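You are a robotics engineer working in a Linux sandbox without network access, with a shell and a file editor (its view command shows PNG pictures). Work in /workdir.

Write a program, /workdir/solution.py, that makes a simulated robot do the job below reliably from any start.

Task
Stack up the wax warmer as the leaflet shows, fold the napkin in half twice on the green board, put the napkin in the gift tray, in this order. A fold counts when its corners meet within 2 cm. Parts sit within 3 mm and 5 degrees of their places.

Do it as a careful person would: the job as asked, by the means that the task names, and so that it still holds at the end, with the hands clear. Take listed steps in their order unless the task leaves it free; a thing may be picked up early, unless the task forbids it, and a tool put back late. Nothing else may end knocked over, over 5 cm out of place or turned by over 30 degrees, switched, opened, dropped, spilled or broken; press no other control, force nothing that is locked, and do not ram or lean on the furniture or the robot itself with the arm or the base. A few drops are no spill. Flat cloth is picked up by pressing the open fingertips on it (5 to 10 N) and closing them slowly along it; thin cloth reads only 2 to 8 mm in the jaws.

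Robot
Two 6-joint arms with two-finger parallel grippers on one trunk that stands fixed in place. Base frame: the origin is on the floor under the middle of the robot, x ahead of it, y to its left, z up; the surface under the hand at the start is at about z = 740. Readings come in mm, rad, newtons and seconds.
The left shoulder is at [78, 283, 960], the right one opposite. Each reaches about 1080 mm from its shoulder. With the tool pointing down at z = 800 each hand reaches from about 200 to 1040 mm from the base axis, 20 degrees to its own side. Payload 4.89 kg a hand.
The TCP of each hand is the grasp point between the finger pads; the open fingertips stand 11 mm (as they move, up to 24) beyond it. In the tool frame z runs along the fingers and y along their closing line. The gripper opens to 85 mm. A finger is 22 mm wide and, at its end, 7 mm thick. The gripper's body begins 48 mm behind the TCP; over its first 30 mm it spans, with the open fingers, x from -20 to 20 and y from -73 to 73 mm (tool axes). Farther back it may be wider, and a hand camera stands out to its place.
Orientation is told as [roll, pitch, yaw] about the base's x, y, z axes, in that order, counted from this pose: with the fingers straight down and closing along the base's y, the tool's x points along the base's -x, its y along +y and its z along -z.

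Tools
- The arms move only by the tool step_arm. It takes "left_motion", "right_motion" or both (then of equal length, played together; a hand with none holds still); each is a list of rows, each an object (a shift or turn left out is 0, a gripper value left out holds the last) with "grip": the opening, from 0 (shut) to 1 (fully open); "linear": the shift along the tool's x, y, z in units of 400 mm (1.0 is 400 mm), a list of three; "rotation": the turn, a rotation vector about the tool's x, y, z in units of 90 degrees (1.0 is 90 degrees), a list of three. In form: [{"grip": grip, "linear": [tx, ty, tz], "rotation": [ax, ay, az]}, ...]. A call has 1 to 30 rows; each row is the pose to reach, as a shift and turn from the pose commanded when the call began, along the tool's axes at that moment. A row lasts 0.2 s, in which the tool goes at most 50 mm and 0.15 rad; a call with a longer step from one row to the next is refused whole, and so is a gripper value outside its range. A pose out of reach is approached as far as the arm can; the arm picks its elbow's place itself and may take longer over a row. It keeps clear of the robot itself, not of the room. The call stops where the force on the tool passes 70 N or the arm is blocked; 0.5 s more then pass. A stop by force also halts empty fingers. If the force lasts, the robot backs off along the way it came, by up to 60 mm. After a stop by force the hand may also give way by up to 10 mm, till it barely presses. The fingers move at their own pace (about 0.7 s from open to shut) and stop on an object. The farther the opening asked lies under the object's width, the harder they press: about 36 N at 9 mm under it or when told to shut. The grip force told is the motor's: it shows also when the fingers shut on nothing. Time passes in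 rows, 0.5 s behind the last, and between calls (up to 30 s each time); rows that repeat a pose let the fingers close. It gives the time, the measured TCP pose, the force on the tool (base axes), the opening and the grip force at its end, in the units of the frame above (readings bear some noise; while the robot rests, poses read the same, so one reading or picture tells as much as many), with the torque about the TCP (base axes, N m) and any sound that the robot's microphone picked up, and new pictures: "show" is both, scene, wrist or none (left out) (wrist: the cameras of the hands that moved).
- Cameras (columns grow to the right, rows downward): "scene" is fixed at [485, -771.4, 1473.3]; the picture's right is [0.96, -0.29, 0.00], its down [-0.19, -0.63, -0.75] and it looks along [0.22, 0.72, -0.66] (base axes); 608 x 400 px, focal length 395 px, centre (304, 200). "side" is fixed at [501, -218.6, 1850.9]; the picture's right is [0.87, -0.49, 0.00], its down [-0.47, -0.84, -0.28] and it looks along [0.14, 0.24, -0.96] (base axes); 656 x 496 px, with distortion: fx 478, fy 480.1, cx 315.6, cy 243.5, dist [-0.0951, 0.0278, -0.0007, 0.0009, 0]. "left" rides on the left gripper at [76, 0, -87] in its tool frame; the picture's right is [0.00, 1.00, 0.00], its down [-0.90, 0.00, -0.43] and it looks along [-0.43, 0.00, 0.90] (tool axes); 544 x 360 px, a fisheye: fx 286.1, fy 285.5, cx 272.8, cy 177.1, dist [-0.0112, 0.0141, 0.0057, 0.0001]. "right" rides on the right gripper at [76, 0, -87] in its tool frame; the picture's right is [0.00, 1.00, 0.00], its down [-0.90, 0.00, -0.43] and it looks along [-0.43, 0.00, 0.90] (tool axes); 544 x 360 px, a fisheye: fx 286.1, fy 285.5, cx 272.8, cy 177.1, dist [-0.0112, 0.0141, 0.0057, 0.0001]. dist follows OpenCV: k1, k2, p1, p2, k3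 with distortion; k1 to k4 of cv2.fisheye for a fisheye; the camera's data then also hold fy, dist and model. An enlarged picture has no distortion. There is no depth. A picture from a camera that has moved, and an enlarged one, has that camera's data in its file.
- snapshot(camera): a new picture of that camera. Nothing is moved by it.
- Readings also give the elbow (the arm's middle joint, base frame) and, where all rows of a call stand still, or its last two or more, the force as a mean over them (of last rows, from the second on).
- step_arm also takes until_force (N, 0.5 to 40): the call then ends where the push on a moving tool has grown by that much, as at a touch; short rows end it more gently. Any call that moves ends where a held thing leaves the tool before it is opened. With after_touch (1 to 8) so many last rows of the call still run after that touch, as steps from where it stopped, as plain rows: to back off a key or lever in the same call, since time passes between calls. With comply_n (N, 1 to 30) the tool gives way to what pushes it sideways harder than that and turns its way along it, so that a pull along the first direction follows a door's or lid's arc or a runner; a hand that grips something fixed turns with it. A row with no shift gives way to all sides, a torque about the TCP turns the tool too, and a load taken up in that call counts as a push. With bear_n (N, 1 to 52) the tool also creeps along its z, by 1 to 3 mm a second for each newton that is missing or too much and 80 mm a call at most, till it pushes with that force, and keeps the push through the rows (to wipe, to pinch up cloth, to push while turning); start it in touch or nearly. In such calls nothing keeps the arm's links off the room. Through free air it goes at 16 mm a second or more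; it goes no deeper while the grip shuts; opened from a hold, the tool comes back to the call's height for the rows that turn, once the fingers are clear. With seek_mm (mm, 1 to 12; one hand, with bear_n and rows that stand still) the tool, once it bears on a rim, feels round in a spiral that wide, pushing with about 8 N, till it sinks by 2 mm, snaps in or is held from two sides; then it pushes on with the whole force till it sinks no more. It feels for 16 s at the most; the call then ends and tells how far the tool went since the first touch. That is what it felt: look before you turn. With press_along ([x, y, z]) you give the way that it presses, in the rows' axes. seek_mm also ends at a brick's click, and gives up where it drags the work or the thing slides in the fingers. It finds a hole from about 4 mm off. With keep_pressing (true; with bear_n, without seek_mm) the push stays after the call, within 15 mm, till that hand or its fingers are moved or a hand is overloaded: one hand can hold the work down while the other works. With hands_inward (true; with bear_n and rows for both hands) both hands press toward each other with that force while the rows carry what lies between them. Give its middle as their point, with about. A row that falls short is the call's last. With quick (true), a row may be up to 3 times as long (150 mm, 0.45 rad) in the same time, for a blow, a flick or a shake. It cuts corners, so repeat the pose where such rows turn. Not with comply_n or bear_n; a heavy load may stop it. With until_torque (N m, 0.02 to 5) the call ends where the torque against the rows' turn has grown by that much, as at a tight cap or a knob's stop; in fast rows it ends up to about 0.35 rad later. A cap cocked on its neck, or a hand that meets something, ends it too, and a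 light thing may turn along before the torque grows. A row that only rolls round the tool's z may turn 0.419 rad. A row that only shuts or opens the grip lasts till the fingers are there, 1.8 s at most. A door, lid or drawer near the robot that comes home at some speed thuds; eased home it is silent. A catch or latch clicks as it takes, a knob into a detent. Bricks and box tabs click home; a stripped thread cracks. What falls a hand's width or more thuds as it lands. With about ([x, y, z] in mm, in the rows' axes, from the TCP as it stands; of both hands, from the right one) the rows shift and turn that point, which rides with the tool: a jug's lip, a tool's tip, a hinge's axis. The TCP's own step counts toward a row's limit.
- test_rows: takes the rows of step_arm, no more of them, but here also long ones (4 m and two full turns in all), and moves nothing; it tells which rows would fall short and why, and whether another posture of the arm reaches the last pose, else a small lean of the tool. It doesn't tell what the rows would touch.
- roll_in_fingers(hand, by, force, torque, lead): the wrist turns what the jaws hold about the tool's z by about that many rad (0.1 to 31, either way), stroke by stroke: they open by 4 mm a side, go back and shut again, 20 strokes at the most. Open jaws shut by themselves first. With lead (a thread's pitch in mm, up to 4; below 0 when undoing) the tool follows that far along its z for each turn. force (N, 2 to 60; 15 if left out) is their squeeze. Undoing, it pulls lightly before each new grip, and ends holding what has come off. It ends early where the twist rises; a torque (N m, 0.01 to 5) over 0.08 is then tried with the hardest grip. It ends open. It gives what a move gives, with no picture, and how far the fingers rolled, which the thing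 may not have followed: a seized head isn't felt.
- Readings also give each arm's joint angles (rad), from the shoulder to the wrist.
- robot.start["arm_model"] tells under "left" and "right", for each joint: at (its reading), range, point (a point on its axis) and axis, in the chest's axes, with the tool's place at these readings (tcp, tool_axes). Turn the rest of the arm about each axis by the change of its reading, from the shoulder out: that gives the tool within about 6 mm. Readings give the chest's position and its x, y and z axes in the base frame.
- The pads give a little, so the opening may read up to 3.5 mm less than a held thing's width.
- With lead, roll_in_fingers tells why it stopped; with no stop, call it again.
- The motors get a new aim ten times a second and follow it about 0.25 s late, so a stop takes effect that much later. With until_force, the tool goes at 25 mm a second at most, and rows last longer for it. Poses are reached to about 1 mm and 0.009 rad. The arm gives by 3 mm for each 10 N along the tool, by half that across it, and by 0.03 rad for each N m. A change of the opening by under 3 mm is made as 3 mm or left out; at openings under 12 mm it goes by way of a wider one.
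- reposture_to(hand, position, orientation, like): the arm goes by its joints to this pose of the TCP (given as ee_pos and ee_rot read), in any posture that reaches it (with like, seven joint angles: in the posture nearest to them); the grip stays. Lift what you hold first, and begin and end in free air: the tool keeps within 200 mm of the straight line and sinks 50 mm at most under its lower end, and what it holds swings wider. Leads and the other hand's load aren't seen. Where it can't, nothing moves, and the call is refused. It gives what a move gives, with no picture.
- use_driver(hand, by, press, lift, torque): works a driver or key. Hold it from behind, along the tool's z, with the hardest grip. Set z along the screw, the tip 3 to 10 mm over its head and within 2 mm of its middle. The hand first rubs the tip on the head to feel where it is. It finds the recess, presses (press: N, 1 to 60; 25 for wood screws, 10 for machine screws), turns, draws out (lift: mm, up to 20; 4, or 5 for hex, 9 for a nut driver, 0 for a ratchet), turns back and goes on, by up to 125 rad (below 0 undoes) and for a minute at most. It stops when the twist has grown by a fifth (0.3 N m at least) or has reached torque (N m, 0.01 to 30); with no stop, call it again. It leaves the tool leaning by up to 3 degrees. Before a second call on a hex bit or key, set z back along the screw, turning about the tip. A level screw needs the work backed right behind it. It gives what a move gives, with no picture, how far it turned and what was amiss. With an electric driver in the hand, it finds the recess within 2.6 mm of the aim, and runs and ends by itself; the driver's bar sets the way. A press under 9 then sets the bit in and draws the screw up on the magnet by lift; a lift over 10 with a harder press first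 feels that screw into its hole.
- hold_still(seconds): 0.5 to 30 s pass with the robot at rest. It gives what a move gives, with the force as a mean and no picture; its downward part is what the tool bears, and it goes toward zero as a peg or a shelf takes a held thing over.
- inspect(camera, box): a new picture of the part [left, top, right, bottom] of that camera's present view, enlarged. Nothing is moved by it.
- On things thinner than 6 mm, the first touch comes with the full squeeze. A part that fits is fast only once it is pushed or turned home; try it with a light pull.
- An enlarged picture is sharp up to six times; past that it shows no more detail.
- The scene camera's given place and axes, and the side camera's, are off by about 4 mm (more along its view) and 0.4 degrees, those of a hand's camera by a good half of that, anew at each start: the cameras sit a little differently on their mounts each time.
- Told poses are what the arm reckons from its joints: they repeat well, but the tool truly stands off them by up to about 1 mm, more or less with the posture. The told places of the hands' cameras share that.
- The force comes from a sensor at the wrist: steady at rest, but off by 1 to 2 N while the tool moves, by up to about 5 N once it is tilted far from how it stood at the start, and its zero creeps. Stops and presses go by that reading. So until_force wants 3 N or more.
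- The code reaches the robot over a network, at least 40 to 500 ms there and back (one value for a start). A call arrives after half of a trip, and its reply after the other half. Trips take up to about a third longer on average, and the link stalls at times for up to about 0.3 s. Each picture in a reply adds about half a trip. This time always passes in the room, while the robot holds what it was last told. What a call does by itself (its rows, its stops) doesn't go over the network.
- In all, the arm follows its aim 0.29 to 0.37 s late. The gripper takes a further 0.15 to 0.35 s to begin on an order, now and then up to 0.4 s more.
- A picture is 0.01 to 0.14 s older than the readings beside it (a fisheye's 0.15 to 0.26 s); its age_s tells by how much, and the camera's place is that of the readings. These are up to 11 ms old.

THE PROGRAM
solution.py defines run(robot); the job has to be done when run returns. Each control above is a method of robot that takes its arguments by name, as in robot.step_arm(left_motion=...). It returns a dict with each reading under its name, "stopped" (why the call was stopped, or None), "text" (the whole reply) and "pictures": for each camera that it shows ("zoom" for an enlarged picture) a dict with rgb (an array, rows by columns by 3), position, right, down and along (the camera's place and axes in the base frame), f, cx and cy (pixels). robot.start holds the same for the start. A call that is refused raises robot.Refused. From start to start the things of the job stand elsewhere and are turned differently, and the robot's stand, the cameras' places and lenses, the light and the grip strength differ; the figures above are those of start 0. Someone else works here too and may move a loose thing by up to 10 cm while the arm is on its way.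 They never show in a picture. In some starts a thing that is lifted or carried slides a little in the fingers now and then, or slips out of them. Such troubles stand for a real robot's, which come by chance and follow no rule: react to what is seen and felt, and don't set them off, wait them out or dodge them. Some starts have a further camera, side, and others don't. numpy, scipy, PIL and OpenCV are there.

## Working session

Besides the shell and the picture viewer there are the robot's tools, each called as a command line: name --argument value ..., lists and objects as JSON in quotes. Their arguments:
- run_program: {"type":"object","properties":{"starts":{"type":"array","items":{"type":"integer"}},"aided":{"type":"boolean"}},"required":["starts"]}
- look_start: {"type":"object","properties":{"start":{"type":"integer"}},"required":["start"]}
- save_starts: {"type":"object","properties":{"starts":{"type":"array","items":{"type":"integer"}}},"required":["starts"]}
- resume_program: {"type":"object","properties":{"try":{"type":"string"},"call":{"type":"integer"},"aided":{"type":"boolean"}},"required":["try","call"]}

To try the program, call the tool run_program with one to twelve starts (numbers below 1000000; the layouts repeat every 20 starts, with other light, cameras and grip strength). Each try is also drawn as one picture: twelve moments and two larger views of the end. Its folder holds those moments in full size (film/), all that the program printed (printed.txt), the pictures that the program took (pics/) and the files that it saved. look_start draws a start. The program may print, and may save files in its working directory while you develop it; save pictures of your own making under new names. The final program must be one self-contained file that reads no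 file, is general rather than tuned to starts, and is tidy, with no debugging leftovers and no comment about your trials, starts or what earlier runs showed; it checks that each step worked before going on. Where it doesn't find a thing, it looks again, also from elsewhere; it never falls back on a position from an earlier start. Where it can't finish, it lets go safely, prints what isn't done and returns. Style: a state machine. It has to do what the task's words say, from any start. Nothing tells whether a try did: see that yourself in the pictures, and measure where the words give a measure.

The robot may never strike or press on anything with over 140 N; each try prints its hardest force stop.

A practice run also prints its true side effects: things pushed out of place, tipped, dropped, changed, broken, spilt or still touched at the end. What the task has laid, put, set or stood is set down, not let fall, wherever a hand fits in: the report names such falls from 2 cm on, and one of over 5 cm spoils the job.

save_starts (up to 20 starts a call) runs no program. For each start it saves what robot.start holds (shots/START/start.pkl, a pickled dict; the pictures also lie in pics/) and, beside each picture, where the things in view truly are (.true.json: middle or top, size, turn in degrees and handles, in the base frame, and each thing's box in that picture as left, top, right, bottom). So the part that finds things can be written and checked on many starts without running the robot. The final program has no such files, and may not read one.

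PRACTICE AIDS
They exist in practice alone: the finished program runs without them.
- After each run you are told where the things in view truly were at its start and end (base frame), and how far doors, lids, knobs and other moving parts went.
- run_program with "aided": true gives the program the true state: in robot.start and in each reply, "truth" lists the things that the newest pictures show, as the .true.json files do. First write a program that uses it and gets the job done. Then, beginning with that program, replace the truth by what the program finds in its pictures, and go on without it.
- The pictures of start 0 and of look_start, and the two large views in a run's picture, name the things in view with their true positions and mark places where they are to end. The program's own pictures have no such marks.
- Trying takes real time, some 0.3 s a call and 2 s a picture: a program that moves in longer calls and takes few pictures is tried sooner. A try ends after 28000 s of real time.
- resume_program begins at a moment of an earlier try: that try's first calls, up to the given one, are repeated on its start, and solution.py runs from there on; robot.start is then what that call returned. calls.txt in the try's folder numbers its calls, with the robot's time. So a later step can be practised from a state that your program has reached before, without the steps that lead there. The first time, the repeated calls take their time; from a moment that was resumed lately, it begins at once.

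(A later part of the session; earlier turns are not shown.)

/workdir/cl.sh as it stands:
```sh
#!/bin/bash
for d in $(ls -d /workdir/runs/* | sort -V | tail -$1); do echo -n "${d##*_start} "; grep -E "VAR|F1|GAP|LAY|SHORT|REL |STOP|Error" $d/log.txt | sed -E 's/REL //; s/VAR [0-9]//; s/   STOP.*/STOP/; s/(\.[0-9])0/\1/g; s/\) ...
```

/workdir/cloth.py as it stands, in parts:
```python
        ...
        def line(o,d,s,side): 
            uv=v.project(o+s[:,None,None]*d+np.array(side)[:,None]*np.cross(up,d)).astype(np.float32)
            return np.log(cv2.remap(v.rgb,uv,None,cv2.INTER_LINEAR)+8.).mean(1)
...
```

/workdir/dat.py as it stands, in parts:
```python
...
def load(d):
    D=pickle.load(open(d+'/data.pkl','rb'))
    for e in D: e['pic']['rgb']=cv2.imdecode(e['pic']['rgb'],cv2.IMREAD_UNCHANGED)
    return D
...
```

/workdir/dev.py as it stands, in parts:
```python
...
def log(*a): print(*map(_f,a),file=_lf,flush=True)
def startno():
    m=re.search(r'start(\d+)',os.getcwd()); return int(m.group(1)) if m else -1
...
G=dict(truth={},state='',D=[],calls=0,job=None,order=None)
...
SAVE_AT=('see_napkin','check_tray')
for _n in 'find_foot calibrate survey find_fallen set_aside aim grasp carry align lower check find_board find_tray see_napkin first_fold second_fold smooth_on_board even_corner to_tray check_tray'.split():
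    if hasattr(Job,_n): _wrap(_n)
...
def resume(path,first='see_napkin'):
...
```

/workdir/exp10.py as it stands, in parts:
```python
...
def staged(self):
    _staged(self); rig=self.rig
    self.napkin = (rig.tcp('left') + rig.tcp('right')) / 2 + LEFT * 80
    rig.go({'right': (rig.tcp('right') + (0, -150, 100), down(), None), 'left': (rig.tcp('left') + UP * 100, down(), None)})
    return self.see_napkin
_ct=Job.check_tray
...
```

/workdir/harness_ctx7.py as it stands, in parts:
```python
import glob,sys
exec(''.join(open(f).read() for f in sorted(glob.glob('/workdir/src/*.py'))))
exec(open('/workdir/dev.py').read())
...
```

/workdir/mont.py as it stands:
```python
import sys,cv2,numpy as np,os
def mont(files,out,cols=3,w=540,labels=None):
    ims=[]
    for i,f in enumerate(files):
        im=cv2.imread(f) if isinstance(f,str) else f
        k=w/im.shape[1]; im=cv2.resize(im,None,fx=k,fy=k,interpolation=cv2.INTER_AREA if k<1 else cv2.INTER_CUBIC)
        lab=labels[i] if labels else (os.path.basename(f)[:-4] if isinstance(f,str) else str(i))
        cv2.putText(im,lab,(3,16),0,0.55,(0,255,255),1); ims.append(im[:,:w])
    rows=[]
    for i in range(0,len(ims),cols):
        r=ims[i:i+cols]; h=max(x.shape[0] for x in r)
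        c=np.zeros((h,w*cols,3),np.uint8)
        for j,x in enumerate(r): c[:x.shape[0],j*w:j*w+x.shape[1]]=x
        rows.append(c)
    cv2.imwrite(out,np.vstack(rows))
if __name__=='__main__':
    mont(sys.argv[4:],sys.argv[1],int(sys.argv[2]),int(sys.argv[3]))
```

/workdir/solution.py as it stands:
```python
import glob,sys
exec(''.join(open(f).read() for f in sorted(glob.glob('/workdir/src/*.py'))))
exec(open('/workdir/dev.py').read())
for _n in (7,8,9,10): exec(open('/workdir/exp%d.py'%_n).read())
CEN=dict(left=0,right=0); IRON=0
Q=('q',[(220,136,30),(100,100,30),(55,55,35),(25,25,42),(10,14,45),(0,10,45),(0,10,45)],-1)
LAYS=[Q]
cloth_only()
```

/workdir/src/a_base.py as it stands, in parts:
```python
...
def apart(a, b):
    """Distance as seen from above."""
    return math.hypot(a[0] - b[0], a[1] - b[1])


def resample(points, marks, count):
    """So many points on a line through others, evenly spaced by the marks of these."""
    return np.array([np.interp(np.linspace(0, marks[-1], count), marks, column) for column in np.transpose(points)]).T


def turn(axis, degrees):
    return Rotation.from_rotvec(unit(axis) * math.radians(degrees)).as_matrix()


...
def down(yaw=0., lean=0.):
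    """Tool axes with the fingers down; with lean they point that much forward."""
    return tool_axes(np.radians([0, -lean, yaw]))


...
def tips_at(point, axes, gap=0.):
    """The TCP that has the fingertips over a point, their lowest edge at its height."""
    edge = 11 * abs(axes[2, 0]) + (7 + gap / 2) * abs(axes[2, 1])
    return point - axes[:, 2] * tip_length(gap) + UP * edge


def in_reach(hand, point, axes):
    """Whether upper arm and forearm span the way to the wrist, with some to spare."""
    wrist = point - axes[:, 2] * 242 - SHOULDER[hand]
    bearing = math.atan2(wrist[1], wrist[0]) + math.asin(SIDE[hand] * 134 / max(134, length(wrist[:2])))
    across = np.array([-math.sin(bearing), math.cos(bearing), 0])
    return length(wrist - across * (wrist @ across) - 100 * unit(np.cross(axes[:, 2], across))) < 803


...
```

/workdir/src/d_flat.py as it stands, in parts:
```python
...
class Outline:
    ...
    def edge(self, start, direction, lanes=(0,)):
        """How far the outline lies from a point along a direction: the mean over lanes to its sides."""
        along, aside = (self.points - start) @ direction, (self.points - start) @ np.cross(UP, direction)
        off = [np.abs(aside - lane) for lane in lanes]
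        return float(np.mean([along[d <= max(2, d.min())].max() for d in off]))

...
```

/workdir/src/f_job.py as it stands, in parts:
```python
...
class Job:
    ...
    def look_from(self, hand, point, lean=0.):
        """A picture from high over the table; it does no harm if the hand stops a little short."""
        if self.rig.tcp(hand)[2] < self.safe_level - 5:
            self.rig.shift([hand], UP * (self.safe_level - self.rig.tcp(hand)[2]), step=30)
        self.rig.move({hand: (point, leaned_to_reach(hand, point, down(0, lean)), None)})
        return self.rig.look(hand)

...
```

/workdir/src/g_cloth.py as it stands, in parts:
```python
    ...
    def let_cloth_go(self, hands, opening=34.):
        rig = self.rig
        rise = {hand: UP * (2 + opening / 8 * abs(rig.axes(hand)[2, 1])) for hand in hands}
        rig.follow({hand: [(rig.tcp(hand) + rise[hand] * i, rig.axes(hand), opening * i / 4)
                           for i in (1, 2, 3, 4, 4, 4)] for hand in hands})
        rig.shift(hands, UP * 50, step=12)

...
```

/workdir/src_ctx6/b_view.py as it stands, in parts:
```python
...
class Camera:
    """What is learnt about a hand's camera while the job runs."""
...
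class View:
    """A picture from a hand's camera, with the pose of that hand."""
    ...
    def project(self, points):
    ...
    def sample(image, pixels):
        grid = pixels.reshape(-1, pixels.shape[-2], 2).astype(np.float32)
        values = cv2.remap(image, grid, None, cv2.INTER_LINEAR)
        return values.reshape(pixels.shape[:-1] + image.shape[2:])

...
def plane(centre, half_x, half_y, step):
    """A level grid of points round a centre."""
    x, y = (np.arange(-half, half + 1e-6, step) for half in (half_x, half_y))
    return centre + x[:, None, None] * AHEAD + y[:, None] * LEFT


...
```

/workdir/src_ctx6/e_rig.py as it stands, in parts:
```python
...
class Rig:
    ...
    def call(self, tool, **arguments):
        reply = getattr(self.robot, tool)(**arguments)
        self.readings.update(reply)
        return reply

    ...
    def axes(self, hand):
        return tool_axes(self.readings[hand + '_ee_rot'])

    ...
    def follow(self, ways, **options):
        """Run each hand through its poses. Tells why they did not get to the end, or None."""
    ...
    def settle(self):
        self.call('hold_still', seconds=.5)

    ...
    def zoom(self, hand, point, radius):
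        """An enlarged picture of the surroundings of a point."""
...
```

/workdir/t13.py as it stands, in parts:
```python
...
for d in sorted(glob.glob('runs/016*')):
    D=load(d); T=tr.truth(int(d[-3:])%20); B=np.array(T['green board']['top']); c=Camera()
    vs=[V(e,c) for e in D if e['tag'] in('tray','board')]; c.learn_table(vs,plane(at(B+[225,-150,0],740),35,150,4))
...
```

```bash
cd /workdir; for d in runs/039* runs/040* runs/042* runs/043* runs/046*; do echo -n "${d#runs/} "; grep -E "F1|GAP|REL " $d/log.txt | sed -E 's/REL //; s/(\.[0-9])0/\1/g; s/\) \(/)(/g; s/ max /=/; s/GAP /g/; s/see //' | tr '\n' '|' | tr -d "'" | cut -c1-230; echo; done | grep '|'
```

```text
039_start880 g6.5 2.2|F1 (-2,1)(-8,3)|g6.1 10.8|(-2,5)(5,-35)(-4,-32)=41|lay (-2,5)(5,-35)(-4,-32)=41|roll (-2,4)(7,-33)(-3,-31)=38|(-2,4)(7,-33)(-3,-31)=38|g2.5|xgrip (-3,7)(5,-31)(-5,-29)=39|g2.5|che (-17,22)(-11,-11)(-20,-11)=34|
039_start885 g1.9 1.9|F1 (-6,1)(-9,4)|g6.5 4.3|(-45,28)(-7,-32)(-75,4)=77|lay (-45,28)(-7,-32)(-75,4)=77|roll (-44,27)(-5,-31)(-74,4)=77|(-44,27)(-5,-31)(-74,4)=77|g1.6|xgrip (-44,29)(-6,-29)(-74,8)=77|g1.6|che (-50,53)(-15,-7)(-79,40)=89|che 
039_start902 g7.2 2.2|F1 (-7,2)(1,3)|g2.9 6.5|(-12,-2)(9,-4)(1,-13)=21|lay (-12,-2)(9,-4)(1,-13)=21|roll (-12,-4)(6,-1)(-2,-10)=18|(-12,-4)(6,-1)(-2,-10)=18|g10.8|xgrip (-13,-4)(6,0)(-1,-9)=19|g2.5|che (-18,-11)(5,-1)(-3,-5)=25|
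039_start907 g1.9 1.9|F1 (26,16)(2,17)|g4.8 10.9|(26,8)(2,-17)(3,-36)=50|lay (26,8)(2,-17)(3,-36)=50|roll (26,4)(-9,-11)(-8,-30)=48|(26,4)(-9,-11)(-8,-30)=48|g5.1|xgrip (25,4)(-8,-11)(-8,-30)=47|g2.4|che (18,-1)(-7,-13)(-3,-35)=40|
039_start924 g2.0 2.0|F1 (2,4)(-1,5)|g8.0 2.5|(-19,21)(-17,-19)(-24,-14)=40|lay (-19,21)(-17,-19)(-24,-14)=40|roll (-19,20)(-16,-19)(-23,-14)=39|(-19,20)(-16,-19)(-23,-14)=39|g1.2|xgrip (-19,21)(-17,-19)(-24,-13)=40|g1.2|che (-14,22)(-16,-19)(
039_start929 g2.0 2.0|F1 (-8,2)(-8,5)|g4.0 2.8|g5.2 6.8|(-66,74)(-13,-2)(-51,46)=99|g3.2|xgrip (-63,69)(-12,4)(-51,46)=93|g3.2|
039_start943 g4.8 2.0|F1 (-2,1)(-10,3)|g6.8 2.7|(-21,22)(-16,-14)(-26,-11)=36|lay (-21,22)(-16,-14)(-26,-11)=36|roll (-22,22)(-15,-14)(-25,-11)=37|(-22,22)(-15,-14)(-25,-11)=37|g1.5|xgrip (-22,21)(-15,-15)(-25,-12)=37|g1.5|che (-17,29)(-17,-2)
039_start951 g2.0 2.0|F1 (0,3)(0,5)|g2.3 5.9|(5,4)(6,-40)(1,-32)=44|lay (5,4)(6,-40)(1,-32)=44|roll (6,4)(10,-37)(4,-30)=41|(6,4)(10,-37)(4,-30)=41|g1.6|xgrip (6,7)(9,-33)(3,-26)=40|g1.6|che (8,9)(4,-33)(-1,-24)=42|
040_start960 g1.9 1.9|F1 (-2,3)(-3,5)|g1.9 5.6|
040_start965 g4.0 2.0|F1 (-5,2)(-10,4)|g2.0 1.6|
040_start971 g2.0 2.0|F1 (1,3)(1,4)|g4.4 6.8|(6,3)(-10,-13)(-8,-2)=23|lay (6,3)(-10,-13)(-8,-2)=23|roll (7,8)(-3,-9)(-6,2)=20|(7,8)(-3,-9)(-6,2)=20|g2.0|xgrip (6,8)(-3,-9)(-7,3)=19|g2.0|che (9,22)(4,4)(-3,19)=24|
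040_start982 g2.1 2.1|F1 (-7,2)(1,2)|g6.3 2.3|(-11,0)(9,-5)(4,-12)=21|lay (-11,0)(9,-5)(4,-12)=21|roll (-11,-3)(6,-3)(1,-9)=17|(-11,-3)(6,-3)(1,-9)=17|g2.1|xgrip (-12,-2)(6,-3)(1,-10)=18|g2.1|che (-11,-2)(7,-2)(2,-7)=18|
040_start984 g1.9 1.9|F1 (-4,2)(-1,3)|g5.7 4.1|(-8,0)(7,-4)(-8,-19)=21|lay (-8,0)(7,-4)(-8,-19)=21|roll (-7,-1)(-2,0)(-18,-15)=23|(-7,-1)(-2,0)(-18,-15)=23|g1.9|xgrip (-22,-13)(-3,0)(-18,-15)=26|g1.9|che (-44,-35)(-2,0)(-18,-14)=56|
040_start987 g2.0 2.0|F1 (-5,2)(-1,2)|g1.7 5.0|(-7,-1)(13,-6)(5,-13)=21|lay (-7,-1)(13,-6)(5,-13)=21|roll (-6,-1)(1,-1)(-7,-7)=10|(-6,-1)(1,-1)(-7,-7)=10|g2.3|xgrip (-8,-4)(1,1)(-7,-6)=11|g2.3|che (-9,-7)(2,16)(-4,10)=25|
040_start989 g1.7 2.0|F1 (-26,1)(-10,2)|g3.7 4.8|(-18,-1)(14,1)(-15,-20)=36|lay (-18,-1)(14,1)(-15,-20)=36|roll (-16,-3)(7,4)(-23,-17)=37|(-16,-3)(7,4)(-23,-17)=37|g1.7|xgrip (-18,-3)(7,4)(-24,-16)=37|g1.7|che (-49,-27)(6,2)(-28,-13)=62|
042_start1000 g1.9 1.9|F1 (-5,2)(-1,3)|g2.4 2.7|(-11,-2)(8,-4)(-2,-15)=19|(-9,-1)(4,-1)(-6,-10)=13|g10.5|x (-9,-1)(4,0)(-6,-10)=14|che (-9,0)(4,0)(-4,-2)=13|che (-9,0)(4,0)(-4,-2)=13|
042_start1001 g2.1 2.1|F1 (-5,3)(-1,3)|g2.5 6.5|(-12,-4)(10,-3)(-6,-23)=26|(-9,-2)(5,-1)(-16,-19)=28|g2.1|x (-9,0)(5,-1)(-16,-19)=28|che (-9,-1)(4,-1)(-20,-16)=28|che (-9,-1)(4,-1)(-20,-16)=28|
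042_start1003 g2.1 2.1|F1 (-4,3)(-1,3)|g2.3 2.3|(-11,-2)(7,-5)(-2,-15)=18|(-8,-1)(3,-1)(-7,-10)=13|g10.4|x (-9,-2)(2,-1)(-7,-10)=13|che (-11,-2)(0,-2)(-7,-2)=11|che (-11,-2)(0,-2)(-7,-2)=11|
042_start1005 g2.0 2.0|F1 (-8,2)(0,2)|g5.2 6.8|(-11,-1)(9,-2)(4,-9)=20|(-9,0)(4,1)(-2,-5)=13|g11.2|x (-10,-1)(4,1)(-2,-5)=14|che (-9,0)(4,1)(0,1)=13|che (-9,0)(4,1)(0,1)=13|
042_start1006 g2.0 2.0|F1 (-5,3)(-1,3)|g2.3 4.3|(-10,-1)(9,-3)(-2,-14)=19|(-9,-1)(4,-1)(-7,-10)=14|g9.9|x (-8,0)(6,0)(-5,-9)=14|che (-9,1)(5,3)(-2,0)=14|che (-9,1)(5,3)(-2,0)=14|
042_start1008 g2.0 2.0|F1 (-8,2)(-1,1)|g3.5 11.7|(-9,0)(-8,-19)(-13,-27)=30|(-7,-2)(-13,-15)(-18,-22)=28|g2.3|x (-9,1)(-12,-15)(-17,-22)=28|che (-7,0)(-10,-12)(-13,-14)=19|che (-7,0)(-10,-12)(-13,-14)=19|
042_start1010 g1.9 1.9|F1 (-5,3)(-4,3)|g5.2 5.5|(-9,-1)(10,-3)(0,-14)=19|(-9,-1)(6,-1)(-4,-10)=15|g2.4|x (-8,-1)(7,-2)(-4,-11)=15|che (-8,-1)(5,0)(-3,-5)=13|che (-8,-1)(5,0)(-3,-5)=13|
042_start1012 g2.0 2.0|F1 (-3,2)(-1,3)|g2.0 5.0|(-12,0)(-1,-12)(-10,-18)=21|(-7,2)(-2,-7)(-11,-13)=17|g3.6|x (-8,2)(-3,-8)(-12,-14)=18|che (-8,-1)(-1,-5)(-9,-8)=12|che (-8,-1)(-1,-5)(-9,-8)=12|
043_start1021 g1.9 1.9|F1 (-3,2)(-1,2)|gop50|g4.8 11.5|(-9,2)(16,-6)(4,-30)=35|
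043_start1026 g2.0 4.9|F1 (-5,2)(0,2)|gop50|g10.4 12.1|(-7,0)(3,-17)(-1,-31)=32|
043_start1028 g1.9 1.9|F1 (-6,3)(0,2)|gop50|g9.6 11.2|
043_start1032 g2.0 2.0|F1 (-5,3)(-1,3)|gop50|g2.4 6.4|(-7,2)(23,-6)(14,-13)=31|
043_start1041 g2.0 2.0|F1 (-5,3)(0,3)|gop24|gfail|F1 (-1,11)(3,-4)|gop24|gfail|F1 (-9,2)(3,-4)|gop24|gfail|F1 (-14,0)(1,-3)|gop24|gfail|F1 (-16,-2)(-6,4)|gop24|gfail|
043_start1046 g1.9 1.9|F1 (-5,2)(-1,4)|gop24|gfail|F1 (-6,5)(2,-3)|gop24|gfail|F1 (-5,6)(2,-5)|gop24|gfail|F1 (-4,6)(2,-4)|gop24|gfail|F1 (-4,6)(-1,-1)|gop24|gfail|
043_start1048 g2.0 2.0|F1 (-4,2)(0,4)|gop24|gfail|F1 (-4,6)(2,-3)|gop24|g2.0 2.3|(-5,1)(10,-5)(6,-13)=18|
043_start1052 g1.9 1.9|F1 (-6,2)(-1,2)|gop24|gfail|F1 (-2,7)(1,0)|gop24|gfail|F1 (-3,10)(1,-1)|gop24|gfail|F1 (-4,6)(4,-6)|gop24|gfail|F1 (0,13)(2,-5)|gop24|g4.8 1.9|
046_start1061 g2.0 2.0|F1 (-4,2)(-1,2)|gop(42, 42)|goff (0.5,3.0,0.3)(0.4,0.2,0.3)|g4.3 4.3|(-11,-2)(9,-3)(1,-13)=20|
046_start1065 g2.0 2.0|F1 (-4,3)(-2,4)|gop(42, 42)|goff (-0.1,0.5,0.3)(-0.2,1.8,0.2)|g4.3 4.9|(-11,-1)(9,-2)(-1,-12)=20|
046_start1068 g1.9 1.9|F1 (-4,2)(0,3)|gop(42, 42)|goff (0.6,2.0,0.3)(-0.5,0.5,0.2)|g4.0 4.8|(-7,1)(0,-5)(-11,-16)=19|
046_start1072 g1.9 1.9|F1 (-6,3)(1,2)|gop(42, 42)|goff (1.0,0.0,0.3)(1.1,-1.0,0.2)|g1.6 2.9|(-9,1)(13,-2)(5,-11)=22|
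046_start1081 g1.9 1.9|F1 (-5,2)(0,4)|gop(42, 37)|goff (-0.5,-0.8,0.3)(-3.2,2.0,0.2)|g3.6 5.2|(-10,-2)(8,-4)(0,-14)=18|
046_start1086 g1.9 1.9|F1 (-6,3)(0,3)|gop(42, 37)|goff (0.2,0.0,0.3)(-1.3,1.0,0.2)|g4.9 4.9|(-8,-1)(5,-25)(3,-26)=27|
046_start1088 g2.1 2.1|F1 (-5,3)(-1,3)|gop(42, 37)|goff (-0.2,1.5,0.3)(-1.3,1.0,0.3)|g6.1 5.2|(-10,1)(7,0)(-4,-12)=17|
046_start1092 g2.0 2.0|F1 (-5,3)(-1,3)|gop(42, 37)|goff (0.8,0.5,0.3)(-0.2,0.2,0.3)|g4.8 5.6|(-9,-1)(20,-1)(10,-12)=29|
```

```bash
cd /workdir; ls runs/010* runs/016_* -d; ls runs/010_*/ | head -20; for d in runs/00[2-9]* runs/01* runs/020*; do echo -n "${d#runs/}: "; cat $d/log.txt $d/printed.txt 2>/dev/null | awk '{print $1}' | uniq | head -14 | tr '\n' ' ' | cut -c1-110; echo; done | awk -F_ '!s[$1]++'
```

```text
runs/010_start2
runs/010_start22
runs/010_start42
runs/016_start101
runs/016_start102
runs/016_start104
runs/016_start107
runs/016_start113
runs/016_start116
runs/010_start2/:
calls.txt
film
film.png
log.txt
pics
printed.txt
solution.py

runs/010_start22/:
calls.txt
film
film.png
log.txt
pics
printed.txt
solution.py

runs/010_start42/:
calls.txt
002_start0: [{'name': clock: left_ee_pos: left_ee_rot: left_wrist_force: left_wrist_torque: left_finger_gap: left_gripper_

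003_start0: clock: left_ee_pos: left_ee_rot: left_wrist_force: left_wrist_torque: left_finger_gap: left_gripper_force: lef
004_start0: clock: left_ee_pos: left_ee_rot: left_wrist_force: left_wrist_torque: left_finger_gap: left_gripper_force: lef
005_start0: above bear shut napkin arc napkin arc napkin stopped arc napkin arc napkin 
006_start2: /workdir/runs/006_start2 {'a0': above bear shut nap arc napkin arc napkin arc napkin nap napkin 
007_start2: {'yaw': clock: left_ee_pos: left_ee_rot: left_wrist_force: left_wrist_torque: left_finger_gap: left_gripper_fo
008_start2: {'yaw': above bear shut nap arc nap arc nap 
009_start2: {'a1': above bear shut nap up nap arc nap arc nap 
010_start2: {'fi': above bear shut nap laid nap above bear shut nap laid nap 
011_start2: {'at': above bear shut nap laid nap 
012_start2: {'at': above bear shut nap 
013_start2: {'at': above bear shut nap laid nap 
014_start10: {'n1': tilt above press bear shut nap laid nap above press bear shut nap 
015_start12: tealight grasp [577.0, hover touch bottom still -> tealight grasp [592.0, hover touch bottom 
016_start101: tealight gap grasp hover e -> tealight gap grasp hover e -> warmer gap 
017_start201: {'b1': above press bear shut nap GAP1 nap laid nap F1 above press bear 
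018_start241: {'b1': above press bear shut nap GAP1 nap laid nap F1 edge above press 
019_start241: [[726. [724. [733. [730. (20, stopped (20, (30, (20, stopped (20, stopped (20, 
020_start241: {'b1': F1 above press bear shut nap GAP2 nap GAP2 REL nap 
```

```bash
cd /workdir; for d in runs/008* runs/009*; do echo $d; head -1 $d/log.txt | cut -c1-200; grep -E "^nap" $d/log.txt | tail -1 | cut -c1-220; done; sed -n '/def run/,$p' runs/009_start2/solution.py | cut -c1-220 | head -50
```

```text
runs/008_start2
{'yaw': 0, 'a1': -45, 'op': 32, 'H': 70, 'e': 3, 'side': 27}
runs/008_start22
{'yaw': 0, 'a1': -45, 'op': 32, 'H': 70, 'e': 11, 'side': 27}
runs/008_start42
{'yaw': 180, 'a1': -72, 'op': 32, 'H': 70, 'e': 3, 'side': 27}
runs/008_start62
{'yaw': 0, 'a1': -45, 'op': 32, 'H': 45, 'e': -2, 'side': 40}
runs/009_start2
{'a1': 0, 'op': 40, 'side': 15, 'd': -1}
runs/009_start22
{'a1': 30, 'op': 40, 'side': 15, 'd': -1}
runs/009_start42
{'a1': 30, 'op': 50, 'side': 45, 'd': -1}
def run(robot):
    g=H(robot)
    v=startno()//20
    P=[dict(a1=0,op=40,side=15,d=-1),dict(a1=30,op=40,side=15,d=-1),dict(a1=30,op=50,side=45,d=-1)][v%3]; log(P)
    C=corners(g); cen=C.mean(0)
    far=sorted(C[np.argsort(C[:,0])[2:]],key=lambda c:-c[1]); near=sorted(C[np.argsort(C[:,0])[:2]],key=lambda c:-c[1])
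    ex=unit(far[0]+far[1]-near[0]-near[1]); ey=np.cross([0,0,1],ex); yaw=math.degrees(math.atan2(ex[1],ex[0]))
    op=P['op']/85; ins=P['side']; sg={'left':1,'right':-1}
    G={'left':(far[0]+near[0])/2-ey*ins,'right':(far[1]+near[1])/2+ey*ins}
    Rb=ori(yaw+90); d=P['d']
    def at(tip,a): return tcp(tip,about(ey,a*d)@Rb)
    g.both({h:at(G[h]+up*50,0)[:2]+(op,) for h in G})
    g.both({h:at(G[h]+up*5,0) for h in G}); g.st('above')
    g.grip(G,[op]*6,bear_n=7); g.st('bear')
    gaps=list(np.arange(P['op']-4,11,-4))+[6,0,0,0]
    g.grip(G,np.array(gaps)/85,bear_n=7,show='wrist'); g.st('shut'); lognap(g)
    Hh=145
    g.both({h:at(G[h]+up*Hh,0) for h in G},step=12); g.st('up'); g.scene(cen+[0,0,50],160); lognap(g)
    S={h:G[h]-d*ex*55 for h in G}
    g.both({h:at(S[h]+up*Hh,0) for h in G},step=10,hold=3)
    def arc(a,b,n):
        W={}
        for h in G:
            W[h]=[]
            for t in np.linspace(a,b,n+1)[1:]:
                q=S[h]+d*ex*np.interp(t,[0,.3,1],[0,45,150]); q[2]=745+np.interp(t,[0,.3,1],[Hh,105,7])
                W[h].append(at(q,P['a1']*t))
        return W
    for a,b in [(0,.5),(.5,1)]:
        g.path(arc(a,b,int((b-a)*24))); g.st('arc'); g.scene(cen+[0,0,50],160); lognap(g)
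    Q={h:g.pose(h) for h in G}
    g.path({h:[(Q[h][0]+up*2*min(i,4),Q[h][1],.4*min(i,4)/4) for i in range(1,7)] for h in G},show='wrist'); lognap(g)
    g.both({h:(g.pose(h)[0]-Q[h][1][:,2]*60,Q[h][1],None) for h in G},step=10)
    g.both({h:(g.pose(h)[0]+up*150,Rb,None) for h in G})
    g.both({'left':(cen+[-100,400,300],ori(90),1),'right':(cen+[-10,0,150],ori(0),1)}); robot.snapshot(camera='right'); lognap(g)
```

```bash
cd /workdir; for d in runs/006* runs/007* runs/008*; do echo $d $(grep -m1 "yaw\|a0" $d/log.txt | cut -c1-100); grep -iE "corners|napk" $d/log.txt | tail -1 | cut -c1-260; done; tail -3 runs/008_start2/log.txt | cut -c1-300; python3 - <<'EOF'
import cv2,glob,numpy as np
ims=[cv2.imread(f)[600:,640:] for f in sorted(glob.glob('/workdir/runs/00[78]*/film.png'))]
ims=[cv2.resize(i,(400,250)) for i in ims]
cv2.imwrite('/workdir/view/old.png',np.vstack([np.hstack(ims[:4]),np.hstack(ims[4:8])]))
EOF
```

```text
runs/006_start2 {'a0': 0, 'a1': -45, 'op': 30, 'H': 135}
   napkin [[598.0, 52.0, 745.0], [629.0, -228.0, 745.0], [638.0, -214.0, 747.0], [626.0, 38.0, 747.0]] 759.0 0.48 {}
runs/006_start22 {'a0': 30, 'a1': -45, 'op': 30, 'H': 135}
runs/006_start42 {'a0': 15, 'a1': -45, 'op': 22, 'H': 125}
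   napkin [[588.0, 46.0, 745.0], [619.0, -233.0, 745.0], [902.0, -206.0, 745.0], [870.0, 74.0, 745.0]] 746.0 1.0 {}
runs/007_start2 {'yaw': 180, 'a1': -70, 'op': 30, 'H': 135, 'e': 12, 'side': 27}
runs/007_start22 {'yaw': 90, 'a1': -45, 'op': 28, 'H': 130, 'e': 11, 'side': 15}
   napkin [[592.0, 48.0, 745.0], [622.0, -232.0, 745.0], [902.0, -204.0, 745.0], [871.0, 71.0, 745.0]] 746.0 1.0 {}
runs/007_start42 {'yaw': 90, 'a1': -45, 'op': 24, 'H': 125, 'e': 17, 'side': 15}
   napkin [[593.0, 48.0, 745.0], [624.0, -232.0, 745.0], [898.0, -204.0, 745.0], [874.0, 69.0, 745.0]] 748.0 1.0 {}
runs/007_start62 {'yaw': 90, 'a1': -45, 'op': 40, 'H': 120, 'e': 17, 'side': 15}
   napkin [[590.0, 46.0, 745.0], [626.0, -233.0, 745.0], [644.0, -227.0, 747.0], [606.0, 45.0, 746.0]] 761.0 0.47 {}
runs/008_start2 {'yaw': 0, 'a1': -45, 'op': 32, 'H': 70, 'e': 3, 'side': 27}
runs/008_start22 {'yaw': 0, 'a1': -45, 'op': 32, 'H': 70, 'e': 11, 'side': 27}
runs/008_start42 {'yaw': 180, 'a1': -72, 'op': 32, 'H': 70, 'e': 3, 'side': 27}
runs/008_start62 {'yaw': 0, 'a1': -45, 'op': 32, 'H': 45, 'e': -2, 'side': 40}
   nap  [[589, 47, 745], [624, -232, 745], [637, -189, 753], [614, 14, 755]] 770.0 0.48 d [281, 240, 44, 41, 246, 204]
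   nap  [[589, 47, 745], [625, -233, 745], [631, -214, 758], [621, 27, 759]] 770.0 0.5 d [282, 264, 19, 37, 260, 241]
   nap  [[589, 47, 745], [625, -233, 745], [601, -211, 773], [570, 36, 758]] 773.0 0.56 d [282, 258, 32, 21, 274, 248]
```

View /workdir/view/old.png

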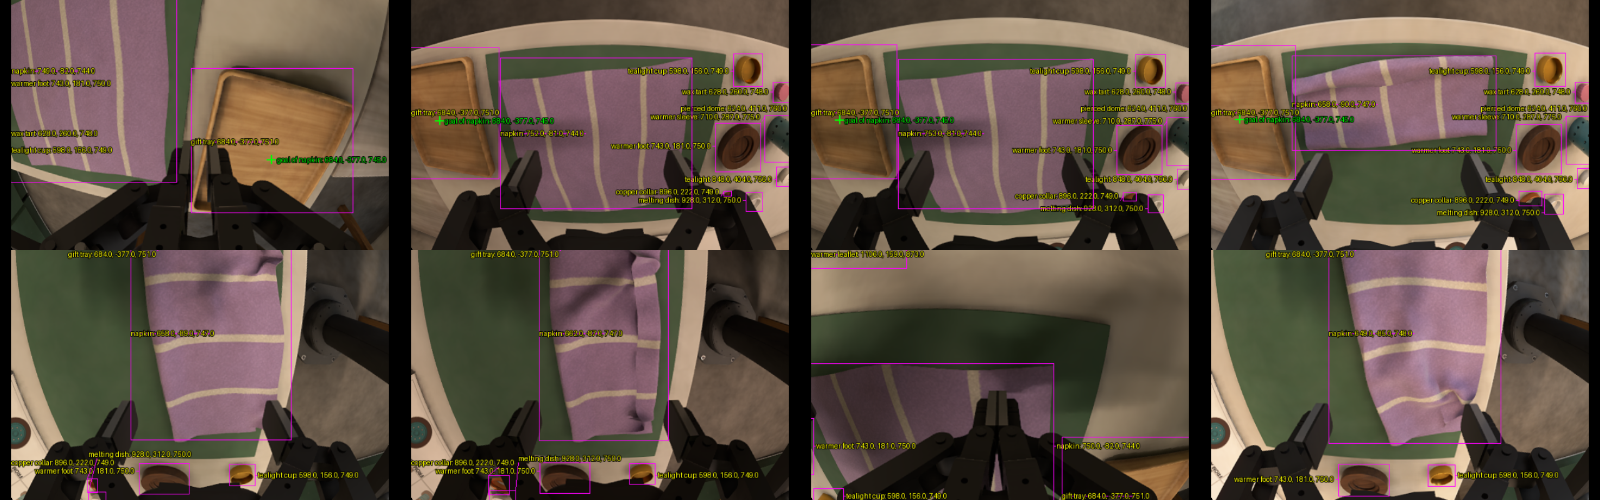

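```bash
cd /workdir; cat dat.py | head -30; cat > t21.py <<'EOF'
import glob,pickle,sys
exec(''.join(open(f).read() for f in sorted(glob.glob('/workdir/src/*.py'))))
ims=[]
for d in sorted(glob.glob('runs/069*')):
    D=pickle.load(open(d+'/data.pkl','rb'))
    V=[]
    for e in D:
        if e['tag'].startswith(('find_board','see_napkin')) and len(V)<6:
            c=Camera(); c.mount,c.table_colour=e['cam']; P=dict(e['pic']); P['rgb']=cv2.imdecode(P['rgb'],1); V.append(View(P,*e['pose'],e['gap'],c)); B=np.array(e['truth']['green board']['top'],float)
    g=plane(at(B-AHEAD*100,740),250,400,2)
    v=V[2]; im=v.sample(v.picture['rgb'],v.project(g))[::-1,::-1,::-1].copy()
    for k in (-178,-228,-278): cv2.line(im,(0,int(125-(k+100)/2)),(20,int(125-(k+100)/2)),(0,0,255),1)
    cv2.putText(im,str(B[:2]),(5,15),0,.5,(0,255,255)); ims.append(im)
cv2.imwrite('view/edge.png',np.vstack([np.hstack(ims[:3]),np.hstack(ims[3:])]))
EOF
python3 t21.py
```

```text
import pickle,cv2,numpy as np,glob
from mont import mont
def load(d):
    D=pickle.load(open(d+'/data.pkl','rb'))
    for e in D: e['pic']['rgb']=cv2.imdecode(e['pic']['rgb'],cv2.IMREAD_UNCHANGED)
    return D
def bgr(e): return np.ascontiguousarray(e['pic']['rgb'][...,::-1])
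```

View /workdir/view/edge.png

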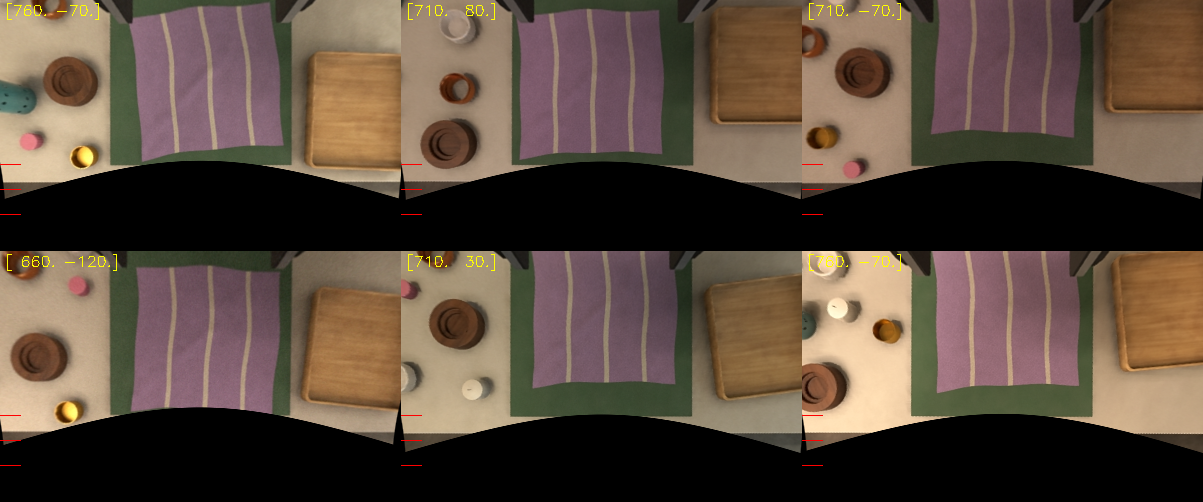

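```bash
cd /workdir; cat > exp11.py <<'EOF'
def pair(mid,half,yaw,tilt):
    R=turn(UP,yaw); out={}
    for h,e,lean in (('right',1,-4),('left',-1,24)):
        ax=R@turn(AHEAD,tilt)@down(0,lean); out[h]=(tips_at(mid+R@AHEAD*half*e,ax),ax,None)
    return out
def corners2(s,yaw=0):
    s.rig.call('snapshot',camera='scene')
    C=(np.array(G['truth']['napkin']['own_corners'],float)[G['order']]@turn(UP,yaw))[:,:2]; I=lambda v:str(tuple(int(round(x)) for x in v)).replace(' ','')
    return ''.join(I(c-C[0]) for c in C[1:])+'=%d'%round(np.linalg.norm(C[:,None]-C[None],axis=2).max())
def through(s,keys,half,step=9):
    keys=np.array(keys,float); marks=np.cumsum([0,*np.maximum(np.linalg.norm(np.diff(keys[:,:3],axis=0),axis=1),np.abs(np.diff(keys[:,3:],axis=0)).max(1)*2.2)])
    P=[pair(k[:3],half,*k[3:]) for k in resample(keys,marks,int(marks[-1]/step)+2)[1:]]
    r=s.rig.follow({h:[p[h] for p in P] for h in P[0]})
    if r: log('LAY trouble',r)
def edge_lay(s):
    rig=s.rig; z=s.board[2]+1
    tips={h:rig.tcp(h)+rig.axes(h)[:,2]*24 for h in HANDS}; half=apart(*tips.values())/2; mid=(tips['left']+tips['right'])/2
    if mid[2]<z+100:
        for height,step in ((40,6),(146,12)): rig.go({h:(tips_at(at(tips[h],z+2+height),rig.axes(h)),rig.axes(h),None) for h in HANDS},step=step)
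    rig.go(pair(at(mid,z+150),half,0,0),step=12)
    e=s.board[0]-215; y=s.board[1]-40
    through(s,[(*at(mid,z+150),0,0),(e-45,y,z+150,-90,0)],half,12)
    for tag,keys in ELAYS:
        K=[(e+x,y,z+h,-90,-t) for x,h,t in keys]
        through(s,[(e-45,y,z+150,-90,0),K[0]],half,12); rig.settle(); log('LAY hang',corners2(s,90))
        through(s,K,half); log('LAY',tag,corners2(s,90),rig.gap('right'),rig.gap('left'))
    s.let_cloth_go(HANDS); log('LAY free',corners2(s,90))
    rig.go({'right':(rig.tcp('right')+(0,-250,130),down(),None),'left':(rig.tcp('left')+(0,0,130),down(),WIDE)})
    s.napkin=np.array(G['truth']['napkin']['centre'],float); s.look_from('left',at(s.napkin,z+200)); rig.zoom('left',s.napkin,110)
Job.edge_lay=edge_lay
EOF
cat > solution.py <<'EOF'
import glob,sys
exec(''.join(open(f).read() for f in sorted(glob.glob('/workdir/src/*.py'))))
exec(open('/workdir/dev.py').read())
for _n in (8,11): exec(open('/workdir/exp%d.py'%_n).read())
ELAYS=[('e20',[(-45,20,0),(0,20,30),(180,20,30),(210,10,30)])]
resume(glob.glob('/workdir/runs/0[45][56]_start%d/state7*.pkl'%startno())[0],'edge_lay')
EOF
```

```text
(no output)
```

resume_program --try "049_start1086" --call 107 --aided true

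```text
start 1086: the program ran to its end; ended at 218 s after 17 calls; force stops 0; side effects: none; picture: runs/070_start1086/film.png
truly, at the start (base frame, mm): warmer foot middle [709.0, 308.0, 750.0], turned -37.0 degrees; tealight cup middle [599.0, 502.0, 749.0], turned -176.0 degrees; tealight middle [584.0, 269.0, 756.0], turned 93.0 degrees; warmer sleeve middle [700.0, 556.0, 775.0], turned -8.0 degrees; copper collar middle [850.0, 349.0, 749.0], turned -26.0 degrees; melting dish middle [605.0, 421.0, 750.0], turned -99.0 degrees; wax tart middle [778.0, 411.0, 748.0], turned 89.0 degrees; pierced dome middle [831.0, 536.0, 760.0], turned 85.0 degrees; napkin middle [736.0, 24.0, 744.0], its own corners [[586.0, 165.0, 745.0], [594.0, -116.0, 745.0], [878.0, -112.0, 745.0], [869.0, 169.0, 745.0]], 100% lying open; green board top [710.0, 30.0, 744.0], turned -90.0 degrees; gift tray top [684.0, -283.0, 745.0], turned -83.0 degrees; gift tray middle [684.0, -283.0, 751.0], turned -83.0 degrees; wax tablet middle [705.0, 770.0, 789.0], turned -82.0 degrees
truly, at the end (base frame, mm): warmer foot middle [709.0, 307.0, 750.0], turned -37.0 degrees; tealight cup middle [599.0, 502.0, 749.0], turned -176.0 degrees; tealight middle [584.0, 269.0, 756.0], turned 93.0 degrees; warmer sleeve middle [700.0, 556.0, 775.0], turned -8.0 degrees; copper collar middle [850.0, 349.0, 749.0], turned -26.0 degrees; melting dish middle [605.0, 421.0, 750.0], turned -99.0 degrees; wax tart middle [778.0, 411.0, 748.0], turned 89.0 degrees; pierced dome middle [831.0, 536.0, 760.0], turned 85.0 degrees; napkin middle [650.0, -10.0, 747.0], its own corners [[587.0, 67.0, 745.0], [581.0, 53.0, 748.0], [578.0, 48.0, 748.0], [585.0, 60.0, 746.0]], 28%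 lying open; green board top [710.0, 30.0, 744.0], turned -90.0 degrees; gift tray top [684.0, -283.0, 745.0], turned -83.0 degrees; gift tray middle [684.0, -283.0, 751.0], turned -83.0 degrees
Done: stack the wax warmer
NOT DONE: fold the napkin twice
NOT DONE: put the napkin in the gift tray
```

resume_program --try "055_start1106" --call 108 --aided true

```text
start 1106: the program ran to its end; ended at 222 s after 17 calls; force stops 0; side effects: none; picture: runs/071_start1106/film.png
truly, at the start (base frame, mm): warmer foot middle [709.0, 308.0, 750.0], turned -37.0 degrees; tealight cup middle [599.0, 502.0, 749.0], turned -176.0 degrees; tealight middle [584.0, 269.0, 756.0], turned 93.0 degrees; warmer sleeve middle [700.0, 556.0, 775.0], turned -8.0 degrees; copper collar middle [850.0, 349.0, 749.0], turned -26.0 degrees; melting dish middle [605.0, 421.0, 750.0], turned -99.0 degrees; wax tart middle [778.0, 411.0, 748.0], turned 89.0 degrees; pierced dome middle [831.0, 536.0, 760.0], turned 85.0 degrees; napkin middle [736.0, 24.0, 744.0], its own corners [[586.0, 165.0, 745.0], [594.0, -116.0, 745.0], [878.0, -112.0, 745.0], [869.0, 169.0, 745.0]], 100% lying open; green board top [710.0, 30.0, 744.0], turned -90.0 degrees; gift tray top [684.0, -283.0, 745.0], turned -83.0 degrees; gift tray middle [684.0, -283.0, 751.0], turned -83.0 degrees
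truly, at the end (base frame, mm): warmer foot middle [709.0, 307.0, 750.0], turned -37.0 degrees; tealight cup middle [599.0, 502.0, 749.0], turned -176.0 degrees; tealight middle [584.0, 269.0, 756.0], turned 93.0 degrees; warmer sleeve middle [700.0, 556.0, 775.0], turned -8.0 degrees; copper collar middle [850.0, 349.0, 749.0], turned -26.0 degrees; melting dish middle [605.0, 421.0, 750.0], turned -99.0 degrees; wax tart middle [778.0, 411.0, 748.0], turned 89.0 degrees; pierced dome middle [831.0, 536.0, 760.0], turned 85.0 degrees; napkin middle [653.0, -13.0, 747.0], its own corners [[585.0, 64.0, 745.0], [585.0, 50.0, 748.0], [580.0, 44.0, 748.0], [581.0, 49.0, 745.0]], 29% lying open; green board top [710.0, 30.0, 744.0], turned -90.0 degrees; gift tray top [684.0, -283.0, 745.0], turned -83.0 degrees; gift tray middle [684.0, -283.0, 751.0], turned -83.0 degrees
Done: stack the wax warmer
NOT DONE: fold the napkin twice
NOT DONE: put the napkin in the gift tray
```

```bash
cd /workdir; ./cl.sh 2 500
```

```text
1086 LAY hang (2,-1)(-13,21)(-16,20)=28|LAY e20 (7,-2)(-12,7)(-7,4)=21 1.6 1.9|LAY free (7,-2)(-12,7)(-7,4)=21|
1106 LAY hang (14,-11)(-6,5)(7,20)=32|LAY e20 (14,-5)(-5,1)(1,-5)=20 2.6 3.5|LAY free (15,-4)(-5,1)(1,-4)=21|
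```

```bash
cd /workdir; cat > t22.py <<'EOF'
import glob,json
exec(''.join(open(f).read() for f in sorted(glob.glob('/workdir/src/*.py'))))
L={}
for f in glob.glob('shots/*/pics/*.true.json')+glob.glob('shots/*/*.true.json'):
    n=int(f.split('/')[1])%20; T=json.load(open(f)); T=T if isinstance(T,list) else T.get('things',T)
    for t in T:
        if t['name'] in('green board','gift tray') and 'top' in t: L.setdefault(n,{})[t['name']]=t['top'][:2]
for n in sorted(L):
    B,T=L[n]['green board'],L[n]['gift tray']; out=[]
    for yaw in (90,75,60,45):
        ax=turn(UP,yaw)@turn(AHEAD,50)@down(); d=turn(UP,yaw)@-LEFT
        c=np.array([B[0]-178+15+75+(90-yaw)*.6,B[1]-85,745]); p=tips_at(c+d*90,ax,30)
        out.append(''.join('RL'[i] if in_reach(h,p,ax) and in_reach(h,p+UP*60,ax) else '-' for i,h in enumerate(('right','left'))))
    print(n,B,np.subtract(T,B),out)
EOF
python3 t22.py; grep -l shove runs/*/solution.py | head -3; for d in runs/03[3-8]*; do echo -n "${d#runs/} "; grep -E "GAP|REL " $d/log.txt | sed -E 's/REL //; s/(\.[0-9])0/\1/g; s/\) \(/)(/g; s/ max /=/; s/GAP /g/; s/see //' | tr '\n' '|' | tr -d "'" | cut -c1-200; echo; done
```

```text
0 [710.0, -70.0] [   1. -316.] ['--', '--', 'R-', 'R-']
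1 [710.0, 80.0] [ -36. -315.] ['--', '--', 'R-', 'R-']
2 [760.0, -70.0] [ -76. -307.] ['--', '--', '--', 'R-']
3 [710.0, 80.0] [  12. -311.] ['--', '--', 'R-', 'R-']
4 [710.0, -70.0] [  33. -301.] ['--', '--', 'R-', 'R-']
5 [660.0, -120.0] [ -51. -308.] ['R-', 'R-', 'R-', 'R-']
6 [710.0, 30.0] [ -26. -313.] ['--', '--', 'R-', 'R-']
7 [760.0, -70.0] [  27. -323.] ['--', '--', '--', 'R-']
8 [710.0, 80.0] [  24. -313.] ['--', '--', 'R-', 'R-']
9 [760.0, 80.0] [ -64. -325.] ['--', '--', '--', 'R-']
10 [610.0, -20.0] [ -24. -302.] ['R-', 'R-', 'R-', 'R-']
11 [760.0, 30.0] [ -17. -323.] ['--', '--', '--', 'R-']
12 [710.0, 80.0] [  62. -312.] ['--', '--', 'R-', 'R-']
13 [760.0, -20.0] [ -53. -323.] ['--', '--', '--', 'R-']
14 [710.0, -70.0] [  51. -310.] ['--', '--', 'R-', 'R-']
15 [760.0, 30.0] [  10. -302.] ['--', '--', '--', 'R-']
16 [710.0, 80.0] [ -36. -310.] ['--', '--', 'R-', 'R-']
17 [760.0, -70.0] [ -74. -334.] ['--', '--', '--', 'R-']
18 [760.0, -120.0] [  21. -310.] ['--', '--', '--', 'R-']
19 [660.0, -20.0] [  -5. -324.] ['R-', 'R-', 'R-', 'R-']
033_start804 (-14,-2)(4,-1)(-4,-5)=18|g48 42 0 1.0 7 -> 9.6 f 8.9|

034_start804 (-14,-2)(4,-1)(-4,-5)=18|g48 42 0 1.0 7 -> 6.0 f 10.1|up (-18,-14)(2,1)(-5,-4)=25|(-18,-14)(3,1)(-4,-4)=26|g38 42 3 1.0 7 -> 28.3 f 20.6|up (-17,-27)(2,4)(-3,2)=36|(-18,-26)(2,3)(-3,1)=35|g22 30 4 1.0

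035_start804 (-14,-2)(4,-1)(-4,-5)=18|(-14,-1)(4,-1)(-4,-5)=18|(-14,-1)(4,-1)(-4,-5)=18|g22 30 4 1.0 9 False -> 7.2 f 10.2|pinch (-24,-23)(5,0)(-2,-4)=37|up (-23,-25)(5,0)(-2,-5)=38|(-24,-23)(5,0)(-2,-5)=37|(-26,-

036_start804 (-14,-2)(4,-1)(-4,-5)=18|(-14,-1)(4,-1)(-3,-5)=18|(-14,-1)(4,-1)(-3,-5)=18|g22 42 1.5 1.0 20 False -> 1.9 f 21.8|pinch (-30,-26)(4,-1)(-3,-5)=42|up (-33,-45)(4,-1)(-3,-6)=57|(-31,-46)(4,-1)(-2,-6)=57|

037_start804 (-12,-3)(8,-5)(0,-12)=20|roll (-12,-4)(5,-2)(-3,-9)=17|

038_start804 (-12,-3)(8,-5)(0,-12)=20|(-12,-3)(8,-5)(0,-13)=20|(-12,-3)(8,-5)(0,-13)=20|g50 30 22 0 -> 2.4 f -1.3|pinch (-12,-4)(7,-6)(0,-13)=19|up (-12,-3)(8,-5)(0,-12)=20|(-12,-3)(8,-5)(1,-12)=20|(-12,-3)(7,-5)(
```

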